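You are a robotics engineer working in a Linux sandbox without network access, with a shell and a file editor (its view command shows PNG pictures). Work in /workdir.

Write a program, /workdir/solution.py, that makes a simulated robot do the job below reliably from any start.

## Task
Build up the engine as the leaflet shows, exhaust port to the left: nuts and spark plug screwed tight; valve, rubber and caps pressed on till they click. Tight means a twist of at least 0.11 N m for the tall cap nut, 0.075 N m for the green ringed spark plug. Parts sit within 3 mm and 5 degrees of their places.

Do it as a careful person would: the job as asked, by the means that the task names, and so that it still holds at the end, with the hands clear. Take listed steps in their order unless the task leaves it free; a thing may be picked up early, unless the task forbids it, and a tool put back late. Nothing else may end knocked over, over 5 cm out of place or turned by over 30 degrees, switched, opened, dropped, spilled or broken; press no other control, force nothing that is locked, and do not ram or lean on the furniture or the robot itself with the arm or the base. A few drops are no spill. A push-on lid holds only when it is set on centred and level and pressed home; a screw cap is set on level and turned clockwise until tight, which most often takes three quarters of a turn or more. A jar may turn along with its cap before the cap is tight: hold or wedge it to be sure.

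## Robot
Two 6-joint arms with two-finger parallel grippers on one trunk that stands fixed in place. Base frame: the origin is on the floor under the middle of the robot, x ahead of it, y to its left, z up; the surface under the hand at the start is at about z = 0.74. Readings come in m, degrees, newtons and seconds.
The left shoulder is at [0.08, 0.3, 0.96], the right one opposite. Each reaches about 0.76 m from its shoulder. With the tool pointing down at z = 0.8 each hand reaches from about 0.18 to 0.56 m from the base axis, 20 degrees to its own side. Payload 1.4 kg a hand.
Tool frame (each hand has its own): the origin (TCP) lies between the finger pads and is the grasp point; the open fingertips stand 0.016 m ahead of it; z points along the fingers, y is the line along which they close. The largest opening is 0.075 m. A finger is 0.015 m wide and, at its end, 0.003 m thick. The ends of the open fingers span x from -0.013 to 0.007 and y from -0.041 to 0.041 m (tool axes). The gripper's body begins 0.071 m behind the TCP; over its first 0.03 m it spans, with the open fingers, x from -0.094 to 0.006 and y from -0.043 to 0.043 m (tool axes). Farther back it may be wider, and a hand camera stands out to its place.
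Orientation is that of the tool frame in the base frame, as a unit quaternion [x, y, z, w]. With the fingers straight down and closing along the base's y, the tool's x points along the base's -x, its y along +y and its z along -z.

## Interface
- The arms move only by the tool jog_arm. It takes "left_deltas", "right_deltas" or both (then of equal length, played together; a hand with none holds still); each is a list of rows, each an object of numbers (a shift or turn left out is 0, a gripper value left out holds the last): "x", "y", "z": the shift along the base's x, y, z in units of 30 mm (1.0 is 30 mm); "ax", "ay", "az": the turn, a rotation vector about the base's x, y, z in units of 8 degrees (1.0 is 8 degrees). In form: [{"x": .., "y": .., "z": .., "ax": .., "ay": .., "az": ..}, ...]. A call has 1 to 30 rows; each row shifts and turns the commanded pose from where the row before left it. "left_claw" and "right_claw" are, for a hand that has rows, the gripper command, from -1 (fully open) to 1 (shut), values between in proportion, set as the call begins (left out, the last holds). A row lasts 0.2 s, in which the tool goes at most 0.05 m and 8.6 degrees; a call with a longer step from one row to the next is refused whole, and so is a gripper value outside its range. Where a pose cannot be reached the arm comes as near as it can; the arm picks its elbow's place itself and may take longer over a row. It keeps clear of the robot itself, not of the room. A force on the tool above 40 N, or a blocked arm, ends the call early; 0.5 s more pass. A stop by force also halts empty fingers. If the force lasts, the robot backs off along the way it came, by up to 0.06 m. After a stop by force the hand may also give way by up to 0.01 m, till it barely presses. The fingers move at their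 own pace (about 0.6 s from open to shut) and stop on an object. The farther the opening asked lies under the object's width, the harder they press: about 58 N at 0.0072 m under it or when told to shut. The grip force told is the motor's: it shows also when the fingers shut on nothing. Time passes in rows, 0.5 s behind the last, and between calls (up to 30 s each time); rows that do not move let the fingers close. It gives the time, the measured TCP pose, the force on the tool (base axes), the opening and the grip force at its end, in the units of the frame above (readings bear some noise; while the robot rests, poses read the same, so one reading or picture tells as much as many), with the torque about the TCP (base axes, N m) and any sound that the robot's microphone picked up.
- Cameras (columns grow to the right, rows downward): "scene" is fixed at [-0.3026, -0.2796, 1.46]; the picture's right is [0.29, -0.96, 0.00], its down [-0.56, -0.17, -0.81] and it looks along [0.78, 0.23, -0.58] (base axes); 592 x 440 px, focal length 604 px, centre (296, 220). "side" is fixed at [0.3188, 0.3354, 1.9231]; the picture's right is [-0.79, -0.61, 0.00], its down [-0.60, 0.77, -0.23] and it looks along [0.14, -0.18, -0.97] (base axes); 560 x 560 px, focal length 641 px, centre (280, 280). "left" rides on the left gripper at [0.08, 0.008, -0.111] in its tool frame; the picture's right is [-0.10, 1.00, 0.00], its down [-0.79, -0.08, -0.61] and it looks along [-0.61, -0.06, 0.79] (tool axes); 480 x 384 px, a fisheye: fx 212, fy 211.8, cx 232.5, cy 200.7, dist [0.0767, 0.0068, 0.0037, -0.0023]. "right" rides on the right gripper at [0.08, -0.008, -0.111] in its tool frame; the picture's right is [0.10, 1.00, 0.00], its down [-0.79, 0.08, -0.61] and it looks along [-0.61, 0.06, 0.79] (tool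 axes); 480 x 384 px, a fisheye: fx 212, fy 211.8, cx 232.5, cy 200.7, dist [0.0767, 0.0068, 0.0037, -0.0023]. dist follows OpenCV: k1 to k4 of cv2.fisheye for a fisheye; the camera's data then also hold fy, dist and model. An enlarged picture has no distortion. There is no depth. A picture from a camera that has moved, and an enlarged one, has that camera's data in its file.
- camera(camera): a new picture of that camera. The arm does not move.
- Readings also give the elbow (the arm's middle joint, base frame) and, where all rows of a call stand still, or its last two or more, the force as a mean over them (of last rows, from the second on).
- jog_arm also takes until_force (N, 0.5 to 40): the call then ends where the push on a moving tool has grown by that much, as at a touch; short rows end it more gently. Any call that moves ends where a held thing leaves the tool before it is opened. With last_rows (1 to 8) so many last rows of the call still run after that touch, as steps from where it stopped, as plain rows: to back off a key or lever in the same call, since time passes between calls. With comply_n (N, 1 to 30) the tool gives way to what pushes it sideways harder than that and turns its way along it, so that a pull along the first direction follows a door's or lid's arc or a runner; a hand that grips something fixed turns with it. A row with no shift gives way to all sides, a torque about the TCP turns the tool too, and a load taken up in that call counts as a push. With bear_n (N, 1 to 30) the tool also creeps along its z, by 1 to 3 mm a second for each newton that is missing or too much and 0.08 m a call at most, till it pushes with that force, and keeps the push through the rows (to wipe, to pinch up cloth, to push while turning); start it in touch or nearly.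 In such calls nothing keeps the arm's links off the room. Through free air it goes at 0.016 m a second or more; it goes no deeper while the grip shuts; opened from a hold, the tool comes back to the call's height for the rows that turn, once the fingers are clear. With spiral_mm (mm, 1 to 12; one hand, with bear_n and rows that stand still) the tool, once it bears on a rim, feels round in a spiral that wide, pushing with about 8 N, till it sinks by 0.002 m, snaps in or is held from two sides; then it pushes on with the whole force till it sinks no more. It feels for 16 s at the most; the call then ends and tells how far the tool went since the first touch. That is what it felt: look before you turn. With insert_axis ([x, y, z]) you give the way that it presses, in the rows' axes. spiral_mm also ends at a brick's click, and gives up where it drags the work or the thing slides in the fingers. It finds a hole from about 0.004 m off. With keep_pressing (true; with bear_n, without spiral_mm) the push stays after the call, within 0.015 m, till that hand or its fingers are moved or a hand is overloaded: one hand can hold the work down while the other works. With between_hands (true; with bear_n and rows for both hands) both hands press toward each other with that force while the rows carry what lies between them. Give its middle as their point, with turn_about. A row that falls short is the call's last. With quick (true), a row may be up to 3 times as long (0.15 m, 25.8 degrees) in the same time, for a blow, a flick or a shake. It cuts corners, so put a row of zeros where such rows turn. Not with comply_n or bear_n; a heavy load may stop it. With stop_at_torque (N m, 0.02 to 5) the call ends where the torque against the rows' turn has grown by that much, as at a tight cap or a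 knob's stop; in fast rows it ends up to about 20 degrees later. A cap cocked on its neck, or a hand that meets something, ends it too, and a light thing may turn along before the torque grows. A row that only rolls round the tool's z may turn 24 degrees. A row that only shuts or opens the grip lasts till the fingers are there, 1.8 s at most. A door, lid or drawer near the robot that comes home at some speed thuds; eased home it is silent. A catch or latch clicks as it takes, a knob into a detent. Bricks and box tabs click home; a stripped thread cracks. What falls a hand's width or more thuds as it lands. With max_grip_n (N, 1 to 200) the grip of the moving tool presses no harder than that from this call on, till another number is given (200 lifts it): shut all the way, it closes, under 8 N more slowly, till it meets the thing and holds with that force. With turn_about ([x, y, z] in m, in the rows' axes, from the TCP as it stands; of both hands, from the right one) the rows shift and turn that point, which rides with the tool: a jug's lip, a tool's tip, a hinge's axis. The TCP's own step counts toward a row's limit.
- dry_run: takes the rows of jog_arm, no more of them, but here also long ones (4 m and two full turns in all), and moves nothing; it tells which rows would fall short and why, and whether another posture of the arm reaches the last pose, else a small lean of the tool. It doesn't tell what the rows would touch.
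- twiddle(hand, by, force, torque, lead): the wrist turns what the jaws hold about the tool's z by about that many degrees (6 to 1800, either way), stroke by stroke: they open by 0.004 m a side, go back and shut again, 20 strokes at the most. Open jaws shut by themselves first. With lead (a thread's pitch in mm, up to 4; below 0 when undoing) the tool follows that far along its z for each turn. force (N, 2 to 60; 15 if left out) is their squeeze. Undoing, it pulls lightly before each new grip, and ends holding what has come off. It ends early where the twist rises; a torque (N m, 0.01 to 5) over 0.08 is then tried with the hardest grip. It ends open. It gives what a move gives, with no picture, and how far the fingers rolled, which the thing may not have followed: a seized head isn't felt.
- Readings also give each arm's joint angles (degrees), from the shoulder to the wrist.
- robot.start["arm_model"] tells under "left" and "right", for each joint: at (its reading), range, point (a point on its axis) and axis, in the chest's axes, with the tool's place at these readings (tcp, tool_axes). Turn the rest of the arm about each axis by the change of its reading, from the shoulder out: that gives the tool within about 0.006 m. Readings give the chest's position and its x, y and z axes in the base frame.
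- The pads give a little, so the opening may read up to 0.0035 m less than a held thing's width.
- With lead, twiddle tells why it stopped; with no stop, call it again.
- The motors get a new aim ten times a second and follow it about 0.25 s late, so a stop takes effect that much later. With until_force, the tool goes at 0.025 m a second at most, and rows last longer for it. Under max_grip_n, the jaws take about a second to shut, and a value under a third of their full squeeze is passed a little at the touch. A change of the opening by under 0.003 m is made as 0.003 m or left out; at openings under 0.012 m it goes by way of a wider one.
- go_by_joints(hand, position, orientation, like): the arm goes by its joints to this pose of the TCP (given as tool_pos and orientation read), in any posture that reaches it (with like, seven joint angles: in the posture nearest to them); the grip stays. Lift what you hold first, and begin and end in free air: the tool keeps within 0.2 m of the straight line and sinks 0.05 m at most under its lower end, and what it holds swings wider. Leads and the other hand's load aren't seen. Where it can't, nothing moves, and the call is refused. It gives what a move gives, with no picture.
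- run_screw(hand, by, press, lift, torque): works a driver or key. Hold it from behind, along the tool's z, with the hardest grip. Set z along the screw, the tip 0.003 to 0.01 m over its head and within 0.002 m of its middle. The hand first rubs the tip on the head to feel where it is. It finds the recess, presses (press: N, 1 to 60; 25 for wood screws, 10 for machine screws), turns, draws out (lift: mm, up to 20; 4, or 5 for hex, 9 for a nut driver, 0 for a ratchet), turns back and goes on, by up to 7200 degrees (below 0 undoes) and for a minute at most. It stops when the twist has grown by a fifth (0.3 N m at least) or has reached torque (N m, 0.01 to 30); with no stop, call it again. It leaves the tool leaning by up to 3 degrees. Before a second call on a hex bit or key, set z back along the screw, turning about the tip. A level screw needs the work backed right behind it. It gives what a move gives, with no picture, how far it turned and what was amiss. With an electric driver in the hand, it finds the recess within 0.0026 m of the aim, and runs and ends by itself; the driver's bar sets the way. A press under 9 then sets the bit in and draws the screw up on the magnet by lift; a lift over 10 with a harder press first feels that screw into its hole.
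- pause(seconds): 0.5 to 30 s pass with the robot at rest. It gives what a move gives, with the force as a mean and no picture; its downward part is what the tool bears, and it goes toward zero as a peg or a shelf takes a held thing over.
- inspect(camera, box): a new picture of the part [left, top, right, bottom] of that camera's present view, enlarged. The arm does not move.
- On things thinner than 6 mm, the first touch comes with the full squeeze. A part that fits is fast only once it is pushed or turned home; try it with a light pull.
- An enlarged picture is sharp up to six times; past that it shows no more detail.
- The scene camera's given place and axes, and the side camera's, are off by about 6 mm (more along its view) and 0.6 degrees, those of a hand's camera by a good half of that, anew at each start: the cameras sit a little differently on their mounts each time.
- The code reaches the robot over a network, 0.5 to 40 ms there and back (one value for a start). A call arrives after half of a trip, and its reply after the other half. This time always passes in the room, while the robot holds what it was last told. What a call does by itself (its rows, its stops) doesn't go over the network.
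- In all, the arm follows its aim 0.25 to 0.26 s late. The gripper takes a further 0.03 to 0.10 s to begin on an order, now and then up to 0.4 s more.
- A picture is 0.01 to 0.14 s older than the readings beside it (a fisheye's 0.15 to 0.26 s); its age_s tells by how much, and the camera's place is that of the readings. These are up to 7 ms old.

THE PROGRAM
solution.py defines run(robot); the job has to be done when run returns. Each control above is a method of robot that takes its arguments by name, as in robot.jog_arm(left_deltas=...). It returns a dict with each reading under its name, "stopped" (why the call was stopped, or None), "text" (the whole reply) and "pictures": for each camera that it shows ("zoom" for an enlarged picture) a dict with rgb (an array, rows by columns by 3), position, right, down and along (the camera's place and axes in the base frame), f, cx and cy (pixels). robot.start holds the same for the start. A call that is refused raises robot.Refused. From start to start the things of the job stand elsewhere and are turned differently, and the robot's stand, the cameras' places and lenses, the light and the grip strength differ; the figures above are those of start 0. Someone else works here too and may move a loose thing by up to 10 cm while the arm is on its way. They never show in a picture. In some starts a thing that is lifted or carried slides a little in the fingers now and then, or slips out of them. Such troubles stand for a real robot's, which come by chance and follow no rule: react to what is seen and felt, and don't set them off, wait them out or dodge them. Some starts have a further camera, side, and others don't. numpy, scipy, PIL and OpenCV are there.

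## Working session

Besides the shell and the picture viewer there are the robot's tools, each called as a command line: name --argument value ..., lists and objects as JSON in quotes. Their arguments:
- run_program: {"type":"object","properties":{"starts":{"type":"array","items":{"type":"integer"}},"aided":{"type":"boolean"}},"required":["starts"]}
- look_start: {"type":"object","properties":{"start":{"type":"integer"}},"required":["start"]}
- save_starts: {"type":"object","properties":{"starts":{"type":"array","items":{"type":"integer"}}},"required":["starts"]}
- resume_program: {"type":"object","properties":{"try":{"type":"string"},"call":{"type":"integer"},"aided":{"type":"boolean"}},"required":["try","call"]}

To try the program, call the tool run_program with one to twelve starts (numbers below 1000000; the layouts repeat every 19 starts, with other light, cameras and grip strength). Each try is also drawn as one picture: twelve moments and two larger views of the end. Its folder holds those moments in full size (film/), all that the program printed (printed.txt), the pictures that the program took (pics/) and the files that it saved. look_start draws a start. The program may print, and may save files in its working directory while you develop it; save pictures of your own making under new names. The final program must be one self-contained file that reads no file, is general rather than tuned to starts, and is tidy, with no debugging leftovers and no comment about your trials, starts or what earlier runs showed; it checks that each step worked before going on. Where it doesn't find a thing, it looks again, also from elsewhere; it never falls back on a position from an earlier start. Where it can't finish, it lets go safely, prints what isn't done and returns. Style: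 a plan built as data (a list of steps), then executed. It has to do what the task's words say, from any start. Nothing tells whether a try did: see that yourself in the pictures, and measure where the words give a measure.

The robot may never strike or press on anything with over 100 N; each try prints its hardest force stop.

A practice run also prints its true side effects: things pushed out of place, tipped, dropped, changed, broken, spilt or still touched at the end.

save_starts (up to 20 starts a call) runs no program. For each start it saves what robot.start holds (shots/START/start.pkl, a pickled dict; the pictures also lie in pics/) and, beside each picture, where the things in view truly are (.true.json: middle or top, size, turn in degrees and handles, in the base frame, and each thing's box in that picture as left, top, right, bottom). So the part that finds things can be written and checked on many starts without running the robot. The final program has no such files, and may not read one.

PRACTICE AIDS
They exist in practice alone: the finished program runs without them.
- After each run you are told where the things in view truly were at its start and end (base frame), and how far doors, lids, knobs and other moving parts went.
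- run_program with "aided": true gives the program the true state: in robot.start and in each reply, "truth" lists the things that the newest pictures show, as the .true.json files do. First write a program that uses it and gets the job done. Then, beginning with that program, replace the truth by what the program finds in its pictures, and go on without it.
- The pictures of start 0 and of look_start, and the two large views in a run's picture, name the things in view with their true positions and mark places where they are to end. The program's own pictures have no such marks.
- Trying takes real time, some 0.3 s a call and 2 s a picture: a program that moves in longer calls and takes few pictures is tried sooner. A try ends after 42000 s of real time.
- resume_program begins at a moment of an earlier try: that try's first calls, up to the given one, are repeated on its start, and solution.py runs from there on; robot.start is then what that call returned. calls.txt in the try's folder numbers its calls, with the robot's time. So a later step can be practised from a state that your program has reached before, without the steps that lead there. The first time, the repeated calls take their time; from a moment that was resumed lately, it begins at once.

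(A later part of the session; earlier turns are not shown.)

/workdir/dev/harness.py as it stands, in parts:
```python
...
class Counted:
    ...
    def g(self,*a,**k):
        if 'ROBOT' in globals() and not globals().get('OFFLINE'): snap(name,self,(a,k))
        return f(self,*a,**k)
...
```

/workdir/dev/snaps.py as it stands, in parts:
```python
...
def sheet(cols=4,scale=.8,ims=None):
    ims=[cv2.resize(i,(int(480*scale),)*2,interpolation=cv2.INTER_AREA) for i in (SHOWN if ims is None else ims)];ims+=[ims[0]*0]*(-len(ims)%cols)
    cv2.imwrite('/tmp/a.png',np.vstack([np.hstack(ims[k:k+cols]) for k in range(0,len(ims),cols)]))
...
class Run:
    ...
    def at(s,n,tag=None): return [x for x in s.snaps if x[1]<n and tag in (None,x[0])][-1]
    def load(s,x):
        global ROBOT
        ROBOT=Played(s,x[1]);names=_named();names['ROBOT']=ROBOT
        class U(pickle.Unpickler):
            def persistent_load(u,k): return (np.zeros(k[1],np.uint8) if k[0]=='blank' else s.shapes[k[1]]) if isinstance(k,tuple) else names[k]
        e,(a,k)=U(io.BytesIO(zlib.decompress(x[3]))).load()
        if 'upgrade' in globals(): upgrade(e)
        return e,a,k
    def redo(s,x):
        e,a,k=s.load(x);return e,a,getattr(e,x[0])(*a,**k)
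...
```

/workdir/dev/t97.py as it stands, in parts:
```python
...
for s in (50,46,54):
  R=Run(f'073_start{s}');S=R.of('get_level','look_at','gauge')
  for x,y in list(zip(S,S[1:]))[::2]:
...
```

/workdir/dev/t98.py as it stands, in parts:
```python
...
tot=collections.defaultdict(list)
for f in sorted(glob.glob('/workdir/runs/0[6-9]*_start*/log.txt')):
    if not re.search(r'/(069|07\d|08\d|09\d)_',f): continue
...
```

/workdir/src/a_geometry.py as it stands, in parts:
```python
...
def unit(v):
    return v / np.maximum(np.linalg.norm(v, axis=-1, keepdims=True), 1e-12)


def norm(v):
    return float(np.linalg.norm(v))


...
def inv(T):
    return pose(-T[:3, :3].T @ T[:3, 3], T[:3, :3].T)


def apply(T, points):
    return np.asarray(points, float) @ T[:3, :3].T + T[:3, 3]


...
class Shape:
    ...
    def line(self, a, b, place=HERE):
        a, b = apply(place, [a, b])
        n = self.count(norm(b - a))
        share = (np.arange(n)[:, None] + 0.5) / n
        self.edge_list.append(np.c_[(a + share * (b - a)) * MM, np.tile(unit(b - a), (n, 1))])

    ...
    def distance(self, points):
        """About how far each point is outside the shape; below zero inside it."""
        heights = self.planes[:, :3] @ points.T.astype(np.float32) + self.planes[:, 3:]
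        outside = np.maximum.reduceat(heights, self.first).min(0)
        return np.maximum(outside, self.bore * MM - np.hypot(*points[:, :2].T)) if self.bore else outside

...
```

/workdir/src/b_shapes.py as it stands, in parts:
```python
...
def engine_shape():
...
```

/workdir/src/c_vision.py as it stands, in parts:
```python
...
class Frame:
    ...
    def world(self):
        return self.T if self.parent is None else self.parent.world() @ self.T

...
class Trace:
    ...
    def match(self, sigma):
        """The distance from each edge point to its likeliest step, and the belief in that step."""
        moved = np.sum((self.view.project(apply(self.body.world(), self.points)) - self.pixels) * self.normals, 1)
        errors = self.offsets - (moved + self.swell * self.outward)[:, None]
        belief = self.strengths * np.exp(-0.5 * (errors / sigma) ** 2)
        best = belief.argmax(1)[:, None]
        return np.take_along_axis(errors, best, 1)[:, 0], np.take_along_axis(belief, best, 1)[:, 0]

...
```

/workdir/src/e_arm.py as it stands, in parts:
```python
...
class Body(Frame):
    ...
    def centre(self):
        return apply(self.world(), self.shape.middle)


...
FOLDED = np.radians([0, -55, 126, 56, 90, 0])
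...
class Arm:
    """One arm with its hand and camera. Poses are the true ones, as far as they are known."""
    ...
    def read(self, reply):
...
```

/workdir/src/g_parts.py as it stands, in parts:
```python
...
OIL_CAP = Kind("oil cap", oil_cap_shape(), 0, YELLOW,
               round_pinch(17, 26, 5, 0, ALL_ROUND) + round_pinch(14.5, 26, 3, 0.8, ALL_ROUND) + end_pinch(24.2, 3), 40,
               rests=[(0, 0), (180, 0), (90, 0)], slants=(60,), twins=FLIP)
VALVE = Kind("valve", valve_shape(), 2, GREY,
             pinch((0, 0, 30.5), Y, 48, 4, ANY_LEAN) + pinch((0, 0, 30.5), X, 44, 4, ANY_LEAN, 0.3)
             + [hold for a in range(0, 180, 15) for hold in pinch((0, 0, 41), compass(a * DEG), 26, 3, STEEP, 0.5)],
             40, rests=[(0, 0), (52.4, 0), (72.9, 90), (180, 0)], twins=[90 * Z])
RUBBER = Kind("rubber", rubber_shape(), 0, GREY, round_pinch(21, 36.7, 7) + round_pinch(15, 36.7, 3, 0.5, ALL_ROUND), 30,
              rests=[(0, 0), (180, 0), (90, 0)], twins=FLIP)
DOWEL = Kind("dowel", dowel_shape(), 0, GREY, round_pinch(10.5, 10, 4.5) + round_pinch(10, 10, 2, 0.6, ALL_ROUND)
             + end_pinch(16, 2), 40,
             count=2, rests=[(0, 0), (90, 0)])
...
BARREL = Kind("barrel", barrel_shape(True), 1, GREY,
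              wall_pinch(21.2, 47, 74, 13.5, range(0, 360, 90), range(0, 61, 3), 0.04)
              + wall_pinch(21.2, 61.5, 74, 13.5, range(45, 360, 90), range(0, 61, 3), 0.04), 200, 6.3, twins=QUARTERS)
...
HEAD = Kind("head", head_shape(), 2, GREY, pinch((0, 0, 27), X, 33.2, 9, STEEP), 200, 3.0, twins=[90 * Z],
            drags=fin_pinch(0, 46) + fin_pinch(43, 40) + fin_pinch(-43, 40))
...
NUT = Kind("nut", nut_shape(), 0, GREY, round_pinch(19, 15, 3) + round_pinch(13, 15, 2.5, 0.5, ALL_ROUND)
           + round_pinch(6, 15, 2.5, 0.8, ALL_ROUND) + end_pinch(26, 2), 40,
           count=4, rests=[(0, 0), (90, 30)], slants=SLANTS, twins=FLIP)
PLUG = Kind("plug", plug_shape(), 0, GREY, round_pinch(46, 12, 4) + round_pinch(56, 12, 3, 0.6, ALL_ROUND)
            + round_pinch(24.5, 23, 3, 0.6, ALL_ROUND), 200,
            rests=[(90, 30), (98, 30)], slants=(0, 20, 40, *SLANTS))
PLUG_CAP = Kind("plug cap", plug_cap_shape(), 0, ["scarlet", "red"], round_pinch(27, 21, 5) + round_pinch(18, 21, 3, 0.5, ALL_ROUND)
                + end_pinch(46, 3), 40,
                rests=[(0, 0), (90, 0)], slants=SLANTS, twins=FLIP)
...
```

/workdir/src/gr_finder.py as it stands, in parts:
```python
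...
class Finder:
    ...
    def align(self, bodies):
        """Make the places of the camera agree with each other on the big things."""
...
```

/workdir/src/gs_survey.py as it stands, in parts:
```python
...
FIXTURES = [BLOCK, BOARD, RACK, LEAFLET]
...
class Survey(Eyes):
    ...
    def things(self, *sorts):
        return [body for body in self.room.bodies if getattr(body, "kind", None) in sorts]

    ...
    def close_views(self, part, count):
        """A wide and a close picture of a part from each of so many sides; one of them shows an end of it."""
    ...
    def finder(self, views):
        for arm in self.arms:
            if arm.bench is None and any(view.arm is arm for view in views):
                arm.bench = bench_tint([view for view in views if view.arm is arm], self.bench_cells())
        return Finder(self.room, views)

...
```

View /tmp/a.png

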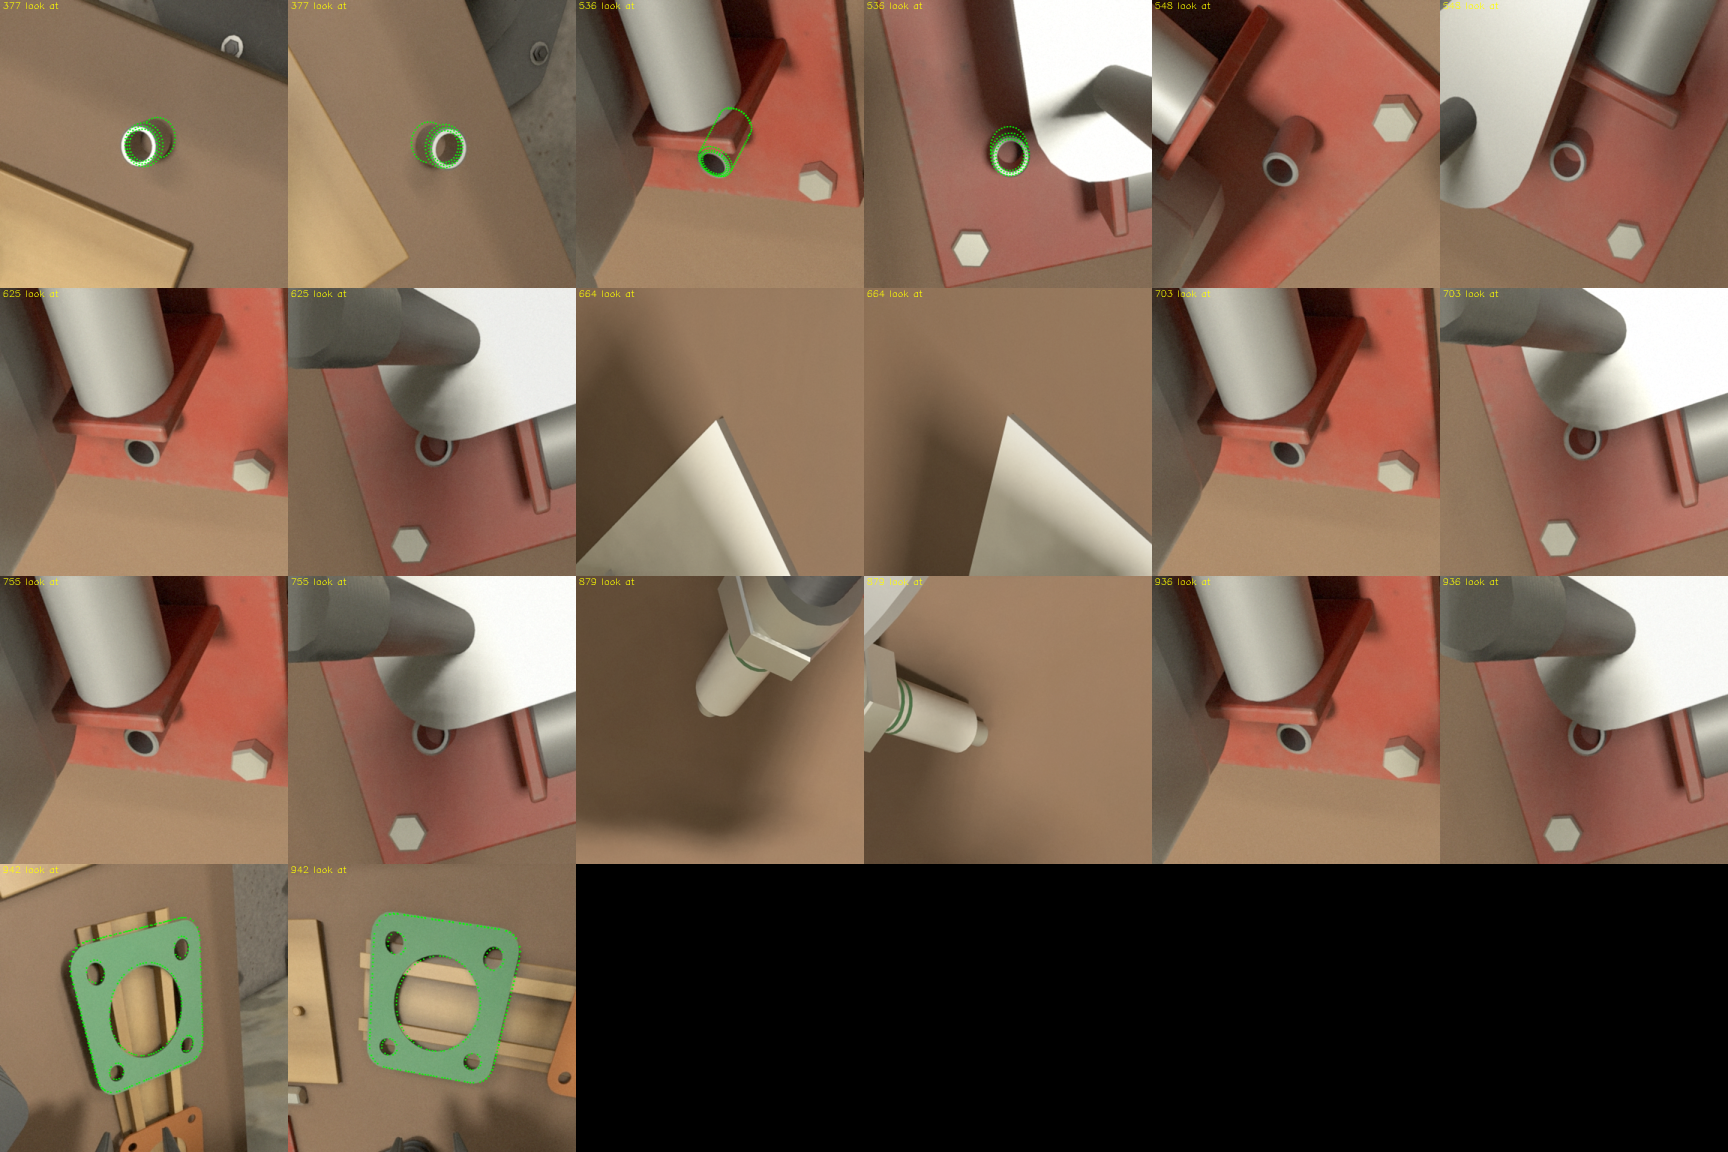

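```bash
cd /workdir/dev; cat > t99.py <<'E'
exec(open('/workdir/dev/snaps.py').read())
np.set_printoptions(precision=2,suppress=True,linewidth=200)
def upgrade(e):
    for a in e.arms: a.home=FOLDED
def replay(s):
    while R.replies[ROBOT.n+1][0]!='inspect':
        ROBOT.n+=1;r=R.replies[ROBOT.n][1]
        if isinstance(r,dict): s.command=None;s.read(r);s.other.read(r)
Arm.travel=lambda s,g,rest=2: replay(s)
Arm.park=lambda s:None
C=[]
def trace(*a):
    if a[0]=='  cand': C.append(a)
import re
for s in sys.argv[1:]:
    R=Run(f'073_start{s}')
    for l in open(R.dir+'/log.txt'):
        m=re.match(r'(\d+) look at (.*) \[\]',l)
        if not m: continue
        x=R.at(int(m[1]),'look_at');C.clear()
        try: e,a,r=R.redo(x)
        except StopIteration as z: print(z);continue
        c=max(C,key=lambda c:c[8],default=None)
        print(s,m[1],m[2],'was',(apply(inv(e.engine.T),a[0].centre())*1000).round(),round(float(getattr(a[0],'merit',0)),2),'best',c and (c[2].round(),round(c[3]),np.array(c[5:9])))
sheet(8,.45)
E
python3 t99.py 41 46 50 58 61 71 72 74 2>&1 | cut -c1-200
```

```text
41 745 head gasket was [-266. -132.   38.] 1.11 best (array([-296., -118.,   15.]), 1, array([  0.2 ,   0.33, 200.  ,   0.4 ]))
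41 2386 plug was [185. 171.  38.] 0.97 best (array([183., 172.,  38.]), 94, array([ -0.61,   0.01, 200.  ,   0.04]))
46 273 rubber was [178. 198.  15.] 1.16 best (array([178., 198.,  15.]), 0, array([ -1.09,   0.14, 200.  ,   0.17]))
50 860 washer was [ -15. -182.   16.] 1.13 best (array([ -14., -185.,   16.]), 0, array([  0.22,   0.66, 135.  ,   0.73]))
50 1247 nut was [-204.   -5.   45.] 1.19 best (array([-205.,   -5.,   45.]), 84, array([ -1.01,   0.01, 200.  ,   0.04]))
50 1548 nut was [ 199. -195.    7.] 0.98 best (array([ 199., -193.,    6.]), 90, array([ -1.35,   0.01, 200.  ,   0.04]))
58 2108 plug was [482. -23. 110.] 0.97 best (array([482., -25., 110.]), 89, array([ -0.23,   0.07, 200.  ,   0.1 ]))
61 145 valve was [142. 137.  22.] 1.16 best (array([142., 137.,  22.]), 0, array([ -1.31,   0.03, 200.  ,   0.06]))
71 1987 nut was [-83.  16.  13.] 1.23 best (array([-75.,  46.,  10.]), 108, array([  0.08,   0.45, 200.  ,   0.47]))
72 1495 nut was [-182.  -86.    6.] 1.19 best (array([-181.,  -86.,    7.]), 90, array([  0.69,   0.6 , 200.  ,   0.77]))
74 161 oil cap was [-217. -208.   15.] 1.13 best (array([-227., -216.,   12.]), 0, array([  1.  ,   0.3 , 195.5 ,   0.53]))
74 183 oil cap was [-223. -214.   12.] 0.85 best (array([-224., -214.,   12.]), 0, array([  1.07,   0.38, 195.5 ,   0.63]))
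74 232 oil cap was [-224. -213.   12.] 0.76 best (array([-224., -213.,   12.]), 0, array([  0.96,   0.3 , 196.5 ,   0.53]))
74 287 oil cap was [-224. -210.   13.] 0.75 best (array([-226., -210.,   13.]), 90, array([  0.86,   0.33, 200.  ,   0.53]))
74 339 oil cap was [-225. -213.   12.] 0.88 best (array([-225., -213.,   12.]), 0, array([  1.01,   0.45, 200.  ,   0.69]))
74 387 oil cap was [-230. -214.   13.] 0.88 best (array([-222., -213.,   13.]), 91, array([  0.94,   0.34, 200.  ,   0.56]))
74 408 oil cap was [-222. -214.   12.] 0.8 best (array([-224., -214.,   12.]), 1, array([  0.99,   0.38, 200.  ,   0.61]))
74 445 oil cap was [-223. -211.   12.] 0.85 best (array([-224., -213.,   12.]), 0, array([  1.01,   0.47, 200.  ,   0.7 ]))
74 488 oil cap was [-225. -210.   12.] 0.76 best (array([-224., -213.,   12.]), 0, array([  1.  ,   0.46, 200.  ,   0.69]))
74 507 oil cap was [-224. -214.   12.] 0.75 best (array([-224., -213.,   12.]), 1, array([  1.02,   0.41, 200.  ,   0.64]))
74 556 oil cap was [-232. -215.   13.] 0.95 best (array([-223., -214.,   12.]), 1, array([  1.06,   0.42, 200.  ,   0.66]))
74 599 oil cap was [-228. -216.   13.] 0.94 best (array([-228., -214.,   13.]), 89, array([  0.88,   0.37, 200.  ,   0.58]))
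74 1350 washer was [  85. -182.   16.] 1.08 best (array([  87., -182.,   16.]), 0, array([  0.36,   0.97, 137.  ,   1.08]))
74 2601 plug cap was [ 227. -185.   11.] 1.27 best (array([ 226., -185.,   10.]), 91, array([  0.68,   0.47, 180.5 ,   0.64]))
```

View /tmp/a.png

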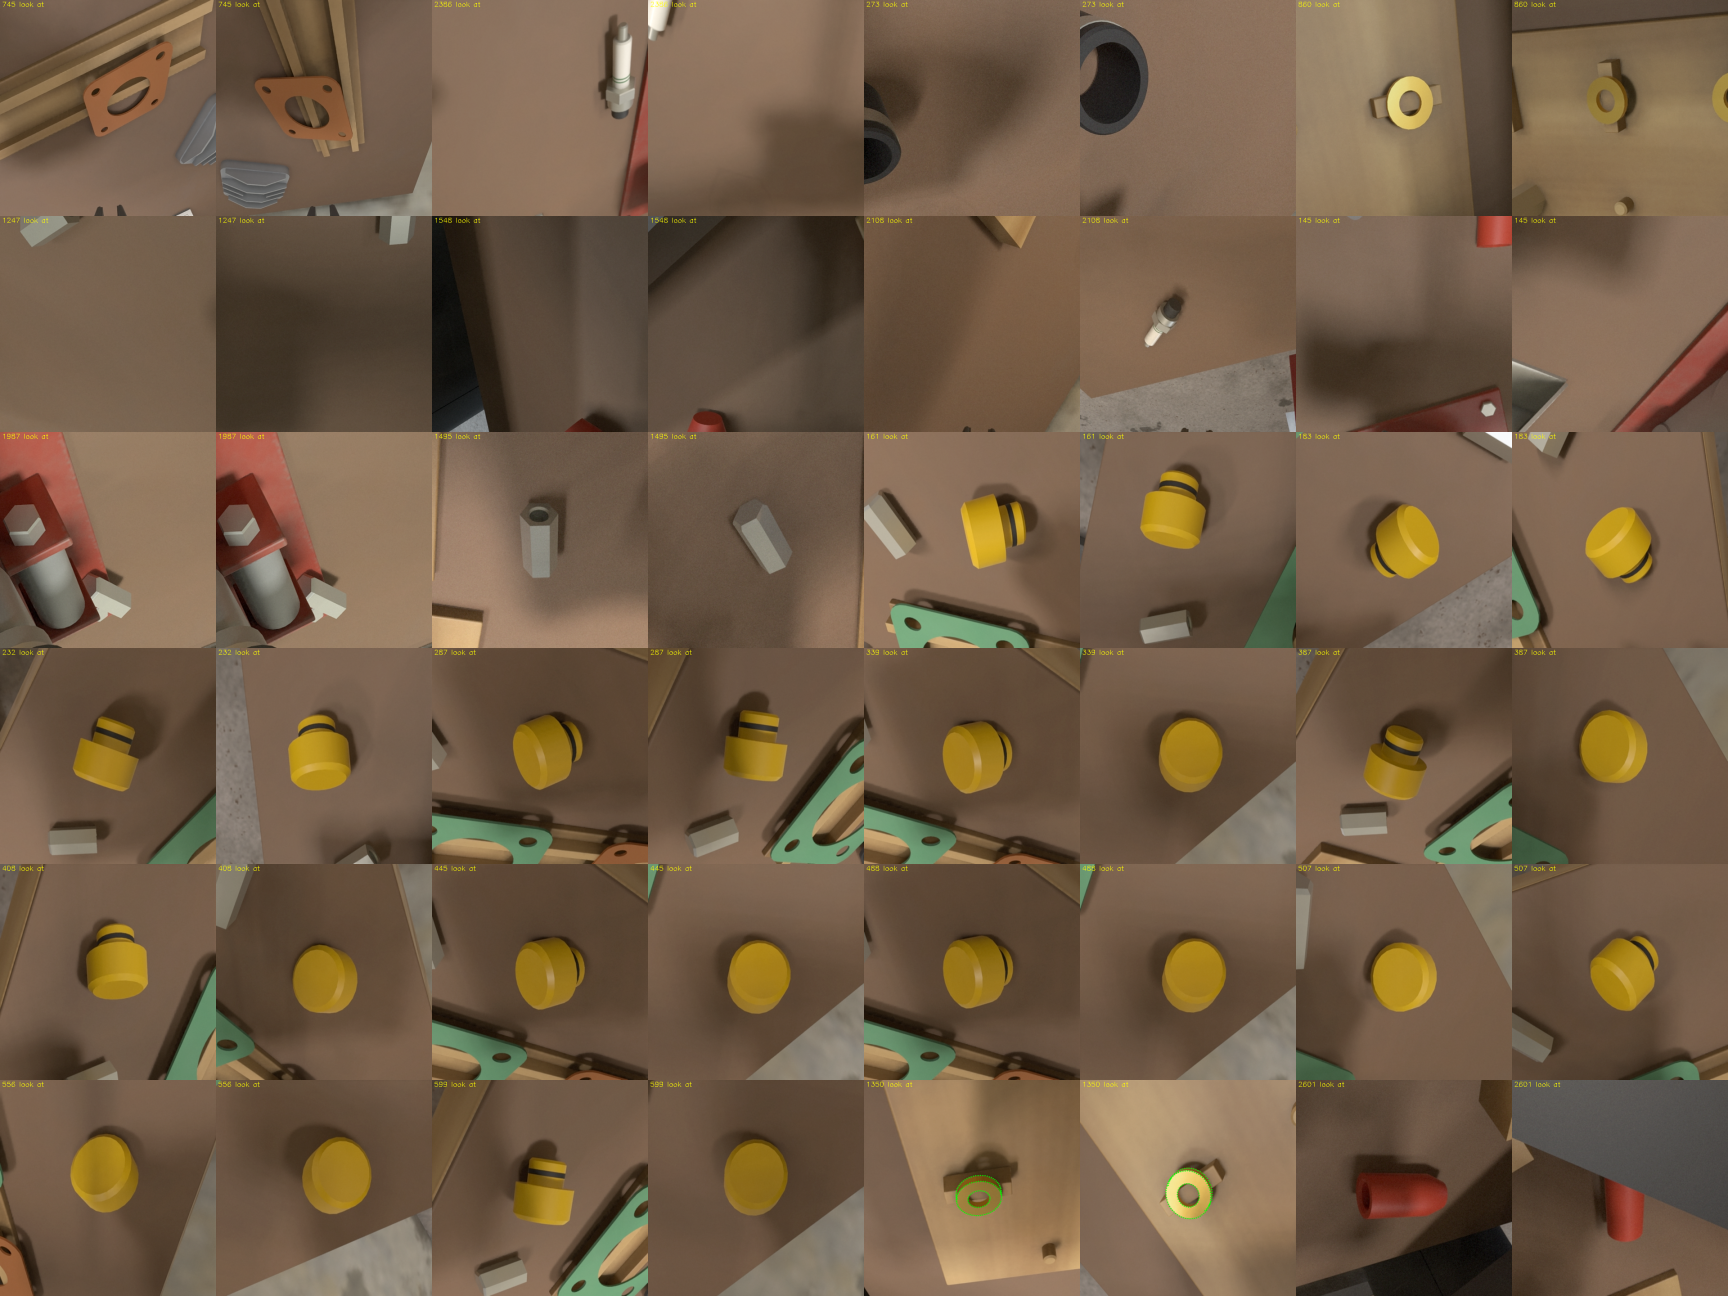

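```bash
cd /workdir/dev; cat > /tmp/q.py <<'E'
exec(open('/workdir/dev/snaps.py').read())
np.set_printoptions(precision=1,suppress=True,linewidth=200)
for k in (OIL_CAP,VALVE,RUBBER,DOWEL,NUT,PLUG,PLUG_CAP,HEAD,BARREL):
    s=k.shape;g=np.random.default_rng(0).uniform(s.low,s.high,(40000,3));com=g[s.distance(g)<0].mean(0)
    H=ConvexHull(s.corners);out={}
    for eq,sim in zip(H.equations,H.simplices):
        n=eq[:3];on=s.corners[np.abs(s.corners@n+eq[3])<2e-5]
        u=unit(np.cross(n,[.3,.5,.8]));v=np.cross(n,u)
        h=ConvexHull(np.c_[on@u,on@v],qhull_options='QJ').equations
        m=-(h[:,:2]@[com@u,com@v]+h[:,2]).max()
        tilt=round(math.degrees(math.acos(np.clip(-n[2],-1,1))));sp=round(math.degrees(math.atan2(n[1],n[0]))%90/15)*15%90 if k.order else 0
        ext=np.ptp(on,axis=0).max()
        if ext>4e-3 and m>-2e-3: out[(tilt,sp)]=max(out.get((tilt,sp),(-9,)),(round(m*1000,1),round(ext*1000)))
    print(k.name,com*1000,sorted((a,(float(b[0]),b[1])) for a,b in out.items()))
E
python3 /tmp/q.py; sed -n 51,135p ../src/b_shapes.py; sed -n '/^class Shape/,$p' ../src/a_geometry.py
```

```text
oil cap [ 0.1 -0.  14.4] [((0, 0), (6.6, 14)), ((61, 0), (2.3, 9)), ((90, 0), (2.5, 12)), ((134, 0), (-0.5, 5)), ((180, 0), (10.7, 22))]
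valve [ 0.2  0.  25.7] [((0, 0), (1.8, 32)), ((52, 0), (13.7, 36)), ((59, 30), (-1.3, 26)), ((59, 60), (-1.3, 26)), ((73, 0), (7.3, 32)), ((90, 0), (-0.3, 36)), ((90, 30), (-2.0, 8)), ((135, 0), (3.6, 36)), ((140, 0), (1.7, 32)), ((143, 15), (0.7, 20)), ((143, 75), (0.7, 20)), ((146, 15), (0.5, 18)), ((146, 75), (0.5, 18)), ((150, 30), (-1.0, 18)), ((150, 60), (-1.0, 18)), ((151, 30), (-1.3, 16)), ((151, 60), (-1.3, 16)), ((180, 0), (11.6, 24))]
rubber [ 0.1 -0.1 14.9] [((0, 0), (17.6, 36)), ((89, 0), (3.4, 18)), ((134, 0), (-0.8, 6)), ((180, 0), (16.6, 34))]
dowel [ 0.  -0.   7.9] [((0, 0), (4.2, 9)), ((90, 0), (1.0, 15)), ((180, 0), (4.2, 9))]
nut [ 0.  -0.  12.8] [((0, 0), (6.5, 15)), ((90, 0), (3.7, 25)), ((180, 0), (5.5, 13))]
plug [ 0.  -0.  27.3] [((0, 0), (5.4, 11)), ((90, 0), (1.9, 12)), ((98, 0), (-0.5, 31)), ((101, 0), (-0.7, 31)), ((180, 0), (2.9, 6))]
plug cap [ 0.  -0.  21.5] [((0, 0), (10.3, 21)), ((90, 0), (2.0, 36)), ((180, 0), (6.8, 14))]
head [ 0.2 -0.2  8. ] [((0, 0), (46.8, 94)), ((90, 0), (4.0, 70)), ((97, 0), (1.9, 70)), ((98, 0), (3.0, 70)), ((180, 0), (14.5, 89))]
barrel [-2.4  0.1 41.3] [((0, 0), (22.6, 51)), ((90, 0), (31.3, 70)), ((90, 45), (6.2, 64)), ((106, 30), (0.4, 30)), ((106, 60), (0.3, 30)), ((180, 0), (35.6, 76))]
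def oil_cap_shape():
    s = Shape(1.0)
    s.lathe([(6.8, 0), (8, 1.2), (8, 10.2)], "yellow")
    s.ring(8.05, 6.3)
    s.ring(8.05, 3.7)
    s.lathe([(13, 10.2), (13, 22.2), (11, 24.2)], "yellow")
    return s.finish()


def valve_shape():
    s = Shape(1.5)
    tip, neck = level(rounded(4, 32, 0), 0), level(rounded(26, 34, 0), 22)
    s.solid(np.vstack([tip, neck, neck + 4 * Z]), "black")
    s.loop(tip[:, :2], 0)
    for low, high in zip(tip, neck):
        s.line(low, high)
    s.slab(44, 48, 6, 26, 34, "grey")
    s.lathe([(13, 34), (13, 43), (12, 44)], "grey")
    s.ring(8.9, 44)
    return s.finish()


def rubber_shape():
    s = Shape(1.2)
    s.lathe([(18, 0), (18, 29), (17, 30)], "black")
    s.lathe([(18.35, 18), (18.35, 25.2)], "grey")
    s.ring(13.3, 30)
    s.ring(14, 0)
    return s.finish()


def dowel_shape():
    s = Shape(0.8)
    s.lathe([(4.3, 0), (5, 0.5), (5, 15.5), (4.3, 16)], "grey")
    s.ring(3.65, 0)
    s.ring(3.65, 16)
    return s.finish()


def gasket_shape(width, bore, hole, colour):
    s = Shape(2.0)
    s.slab(width, width, 12, 0, 1.5, colour)
    for z in (0, 1.5):
        s.ring(bore, z)
        for x, y in STUDS:
            s.ring(hole, z, at(x, y))
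    s.bore = bore
    return s.finish()


def port_shape(s):
    s.lathe([(15, 38), (15, 68)], "grey", at(0, 0, 38, -X), rings=(1,))
    s.ring(11.4, 68, at(0, 0, 38, -X))
    return s.finish()


def barrel_shape(with_port):
    s = Shape(2.5)
    s.lathe([(25.5, 0), (25.5, 10)], "black", rings=(0,))
    for z in np.linspace(10, 71, 7):
        s.slab(94, 94, 12, z, z + 3, "black")
    s.slab(76, 76, 12, 10, 73, "black", loops=())
    s.prism(rounded(76, 76, 12), 73, 74.1, "grey", loops=(1,), uprights=False)
    s.ring(21.2, 74.1)
    for x, y in STUDS:
        s.ring(5.25, 74.1, at(x, y))
    s.bore = 21.2
    return port_shape(s) if with_port else s.finish()


def head_shape():
    s = Shape(2.0)
    s.slab(94, 94, 12, 0, 12, "grey")
    s.ring(7.6, 12)
    for x, y in STUDS:
        s.ring(4.4, 12, at(x, y))
    sideways = pose(matrix=np.c_[Y, Z, X])
    for side in (1, -1):
        for x, end, top in ((15.1, 46, 14.7), (43, 40, 12.9)):
            outline = np.array([(-end, 12), (end, 12), (end, 18.7), (top, 32), (-top, 32), (-end, 18.7)])
            s.prism(outline, side * x - 1.5, side * x + 1.5, "grey", sideways)
        s.prism(np.array([(17, 12), (46, 12), (46, 18.7), (17, 30.6)]) * [side, 1], -1.5, 1.5, "grey", sideways)
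    return s.finish()


class Shape:
    """A rigid thing, drawn in mm: its sharp edges, its round flanks and convex solids with colours."""

    def __init__(self, spacing):
        self.spacing = spacing
        self.edge_list, self.flank_list, self.hulls, self.colours = [], [], [], []
        self.bore, self.floors = 0.0, []

    def count(self, length, least=1):
        return max(least, round(length / self.spacing))

    def line(self, a, b, place=HERE):
        a, b = apply(place, [a, b])
        n = self.count(norm(b - a))
        share = (np.arange(n)[:, None] + 0.5) / n
        self.edge_list.append(np.c_[(a + share * (b - a)) * MM, np.tile(unit(b - a), (n, 1))])

    def loop(self, outline, z, place=HERE):
        points = level(outline, z)
        for a, b in zip(points, np.roll(points, -1, 0)):
            self.line(a, b, place)

    def ring(self, radius, z, place=HERE):
        circle = polygon(1.0, self.count(2 * math.pi * radius, 12), 0.1)
        along = level(circle @ [[0, 1], [-1, 0]], 0) @ place[:3, :3].T
        self.edge_list.append(np.c_[apply(place, level(circle * radius, z)) * MM, along])

    def flank(self, low, high, place=HERE):
        """The outline of a cone between two (radius, z) pairs; it depends on the viewpoint."""
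        n = self.count(abs(high[1] - low[1]))
        share = (np.arange(n) + 0.5) / n
        radius, z = (low[k] + share * (high[k] - low[k]) for k in (0, 1))
        slope = (high[0] - low[0]) / (high[1] - low[1])
        self.flank_list.append(np.c_[apply(place, np.outer(z, Z)) * MM, np.tile(place[:3, 2], (n, 1)),
                                     radius * MM, np.full(n, slope)])

    def solid(self, points, colour, place=HERE):
        self.hulls.append(apply(place, points) * MM)
        self.colours.append(colour)

    def box(self, low, high, colour, place=HERE):
        self.solid(list(itertools.product(*zip(low, high))), colour, place)

    def plank(self, width, depth, low, high, colour, place=HERE):
        """A block on which other things may rest."""
        self.prism(rounded(width, depth, 0), low, high, colour, place)
        self.floors.append(np.array([*place[:2, 3], width / 2, depth / 2, high]) * MM)

    def lathe(self, profile, colour, place=HERE, rings=None):
        """A convex turned piece through (radius, z) pairs."""
        for k, (radius, z) in enumerate(profile):
            if rings is None or k in rings:
                self.ring(radius, z, place)
        for low, high in zip(profile, profile[1:]):
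            if abs(high[1] - low[1]) > 2.2:
                self.flank(low, high, place)
        self.solid(np.vstack([level(polygon(r, 16), z) for r, z in profile]), colour, place)

    def prism(self, outline, low, high, colour, place=HERE, loops=(0, 1), uprights=True):
        for k in loops:
            self.loop(outline, (low, high)[k], place)
        if uprights:
            for x, y in outline:
                self.line((x, y, low), (x, y, high), place)
        self.solid(np.vstack([level(outline, low), level(outline, high)]), colour, place)

    def slab(self, width, depth, radius, low, high, colour, place=HERE, loops=(0, 1)):
        """A block with round upright corners."""
        self.prism(rounded(width, depth, radius), low, high, colour, place, loops, uprights=False)
        if high - low > 4:
            for x, y in rounded(width - 2 * radius, depth - 2 * radius, 0):
                self.flank((radius, low), (radius, high), place @ at(x, y))

    def finish(self):
        self.edges = np.vstack(self.edge_list + [np.zeros((0, 6))])
        self.flanks = np.vstack(self.flank_list + [np.zeros((0, 8))])
        faces = []
        for points in self.hulls:
            planes = ConvexHull(points).equations
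            faces.append(planes[np.unique(planes.round(4) + 0.0, axis=0, return_index=True)[1]])
        self.planes = np.vstack(faces).astype(np.float32)
        self.first = np.cumsum([0] + [len(f) for f in faces[:-1]])
        self.corners = np.vstack(self.hulls)
        self.low, self.high = self.corners.min(0), self.corners.max(0)
        self.middle = (self.low + self.high) / 2
        skin = np.vstack([self.corners, self.edges[:, :3]])
        skin = skin[np.unique(np.round(skin / self.spacing / (3 * MM)), axis=0, return_index=True)[1]]
        self.skin = np.c_[skin, np.zeros(len(skin))]
        self.radius = float(np.linalg.norm(self.corners - self.middle, axis=1).max())
        return self

    def outline(self, eye):
        """Points and directions of all edges that may show from the eye, and which of them exist."""
        centre, axis = self.flanks[:, :3], self.flanks[:, 3:6]
        radius, slope = self.flanks[:, 6:7], self.flanks[:, 7:8]
        up = np.sum((eye - centre) * axis, 1, keepdims=True)
        out = eye - centre - up * axis
        far = np.linalg.norm(out, axis=1, keepdims=True) + 1e-9
        cosine = (radius + slope * up) / far
        exists = np.abs(cosine[:, 0]) < 0.97
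        sine = np.sqrt(1 - np.minimum(cosine ** 2, 1))
        radial = [cosine * out / far + sign * sine * np.cross(axis, out / far) for sign in (1, -1)]
        points = np.vstack([self.edges[:, :3]] + [centre + radius * r for r in radial])
        along = np.vstack([self.edges[:, 3:]] + [unit(axis + slope * r) for r in radial])
        return points, along, np.r_[np.ones(len(self.edges), bool), exists, exists]

    def entry(self, eye, points, grow):
        """For each ray from the eye to a point and each solid: the share of the way at which it enters."""
        start = self.planes[:, :3] @ eye.astype(np.float32) + self.planes[:, 3] - np.float32(grow)
        rate = self.planes[:, :3] @ (points - eye).T.astype(np.float32)
        rate[np.abs(rate) < 1e-9] = 1e-9
        share = -start[:, None] / rate
        enter = np.maximum.reduceat(np.where(rate < 0, share, np.float32(0)), self.first)
        leave = np.minimum.reduceat(np.where(rate > 0, share, np.float32(1e9)), self.first)
        return np.where(enter < leave, enter, np.inf)

    def hides(self, eye, points, grow):
        way = points - eye
        share = np.clip(way @ (self.middle - eye) / np.sum(way * way, 1), 0, 1)
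        near = np.linalg.norm(eye + share[:, None] * way - self.middle, axis=1) < self.radius + 2 * max(grow, 0)
        hidden = np.zeros(len(points), bool)
        if near.any():
            hidden[near] = self.entry(eye, points[near], grow).min(0) < 1
        return hidden

    def distance(self, points):
        """About how far each point is outside the shape; below zero inside it."""
        heights = self.planes[:, :3] @ points.T.astype(np.float32) + self.planes[:, 3:]
        outside = np.maximum.reduceat(heights, self.first).min(0)
        return np.maximum(outside, self.bore * MM - np.hypot(*points[:, :2].T)) if self.bore else outside

    def gap(self, points, radii):
        """The least gap to a set of balls; gaps over 4 cm are only rough."""
        far = np.linalg.norm(points - np.clip(points, self.low, self.high), axis=1) - radii
        near = far < 0.04
        if near.any():
            far[near] = np.maximum(self.distance(points[near]) - radii[near], np.where(far[near] > 0, far[near], -1))
        return float(far.min())
```

```bash
cd /workdir/dev; cat > t100.py <<'E'
exec(open('/workdir/dev/t99.py').read().split('import re')[0])
V=[]
def show(view,bodies,name='',covers=()): pass
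def grab(run,n):
    global R
    R=Run(run);x=R.at(n,'look_at');e,a,k=R.load(x)
    views=list(itertools.islice(e.close_views(a[0],5),4))
    f=e.finder(views);f.align([b for b in e.things(*FIXTURES) if norm(b.centre()-a[0].centre())<.25])
    for v in views: V.append((v.rgb,v.f,v.centre,inv(e.engine.T)@v.frame.world()))
for run,n in (('073_start54',536),('073_start54',548),('073_start54',625),('073_start71',1987),('073_start61',145),('073_start41',2386)): grab(run,n)
pickle.dump(V,open('/tmp/ev.pkl','wb'))
E
python3 t100.py; cat > t101.py <<'E'
exec(open('/workdir/dev/snaps.py').read())
V=pickle.load(open('/tmp/ev.pkl','rb'));S=engine_shape();ims=[]
for i in eval(sys.argv[1]):
    rgb,f,c,T=V[i];im=cv2.resize((255*(rgb[...,::-1]/255.)**(1/1.3)).astype(np.uint8),None,fx=1,fy=1)
    for h in S.hulls[eval(sys.argv[2])]:
        p=apply(inv(T),h);px=p[:,:2]/p[:,2:]*f+c
        H=ConvexHull(h)
        for k,(sim,nb) in enumerate(zip(H.simplices,H.neighbors)):
            for j in range(3):
                if H.equations[k,:3]@H.equations[nb[j],:3]<.9:
                    a,b=np.delete(sim,j);cv2.line(im,tuple(px[a].round().astype(int).tolist()),tuple(px[b].round().astype(int).tolist()),(0,255,0),1)
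    cv2.putText(im,f'{i} {(T[:3,3]*1000).round()}',(4,14),0,.5,(0,255,255),1);ims.append(im)
print(ims[0].shape);sheet(3,1.25,ims)
E
python3 t101.py "[1,5,7,0,12,13]" "slice(-2,None)"
```

```text
(480, 480, 3)
```

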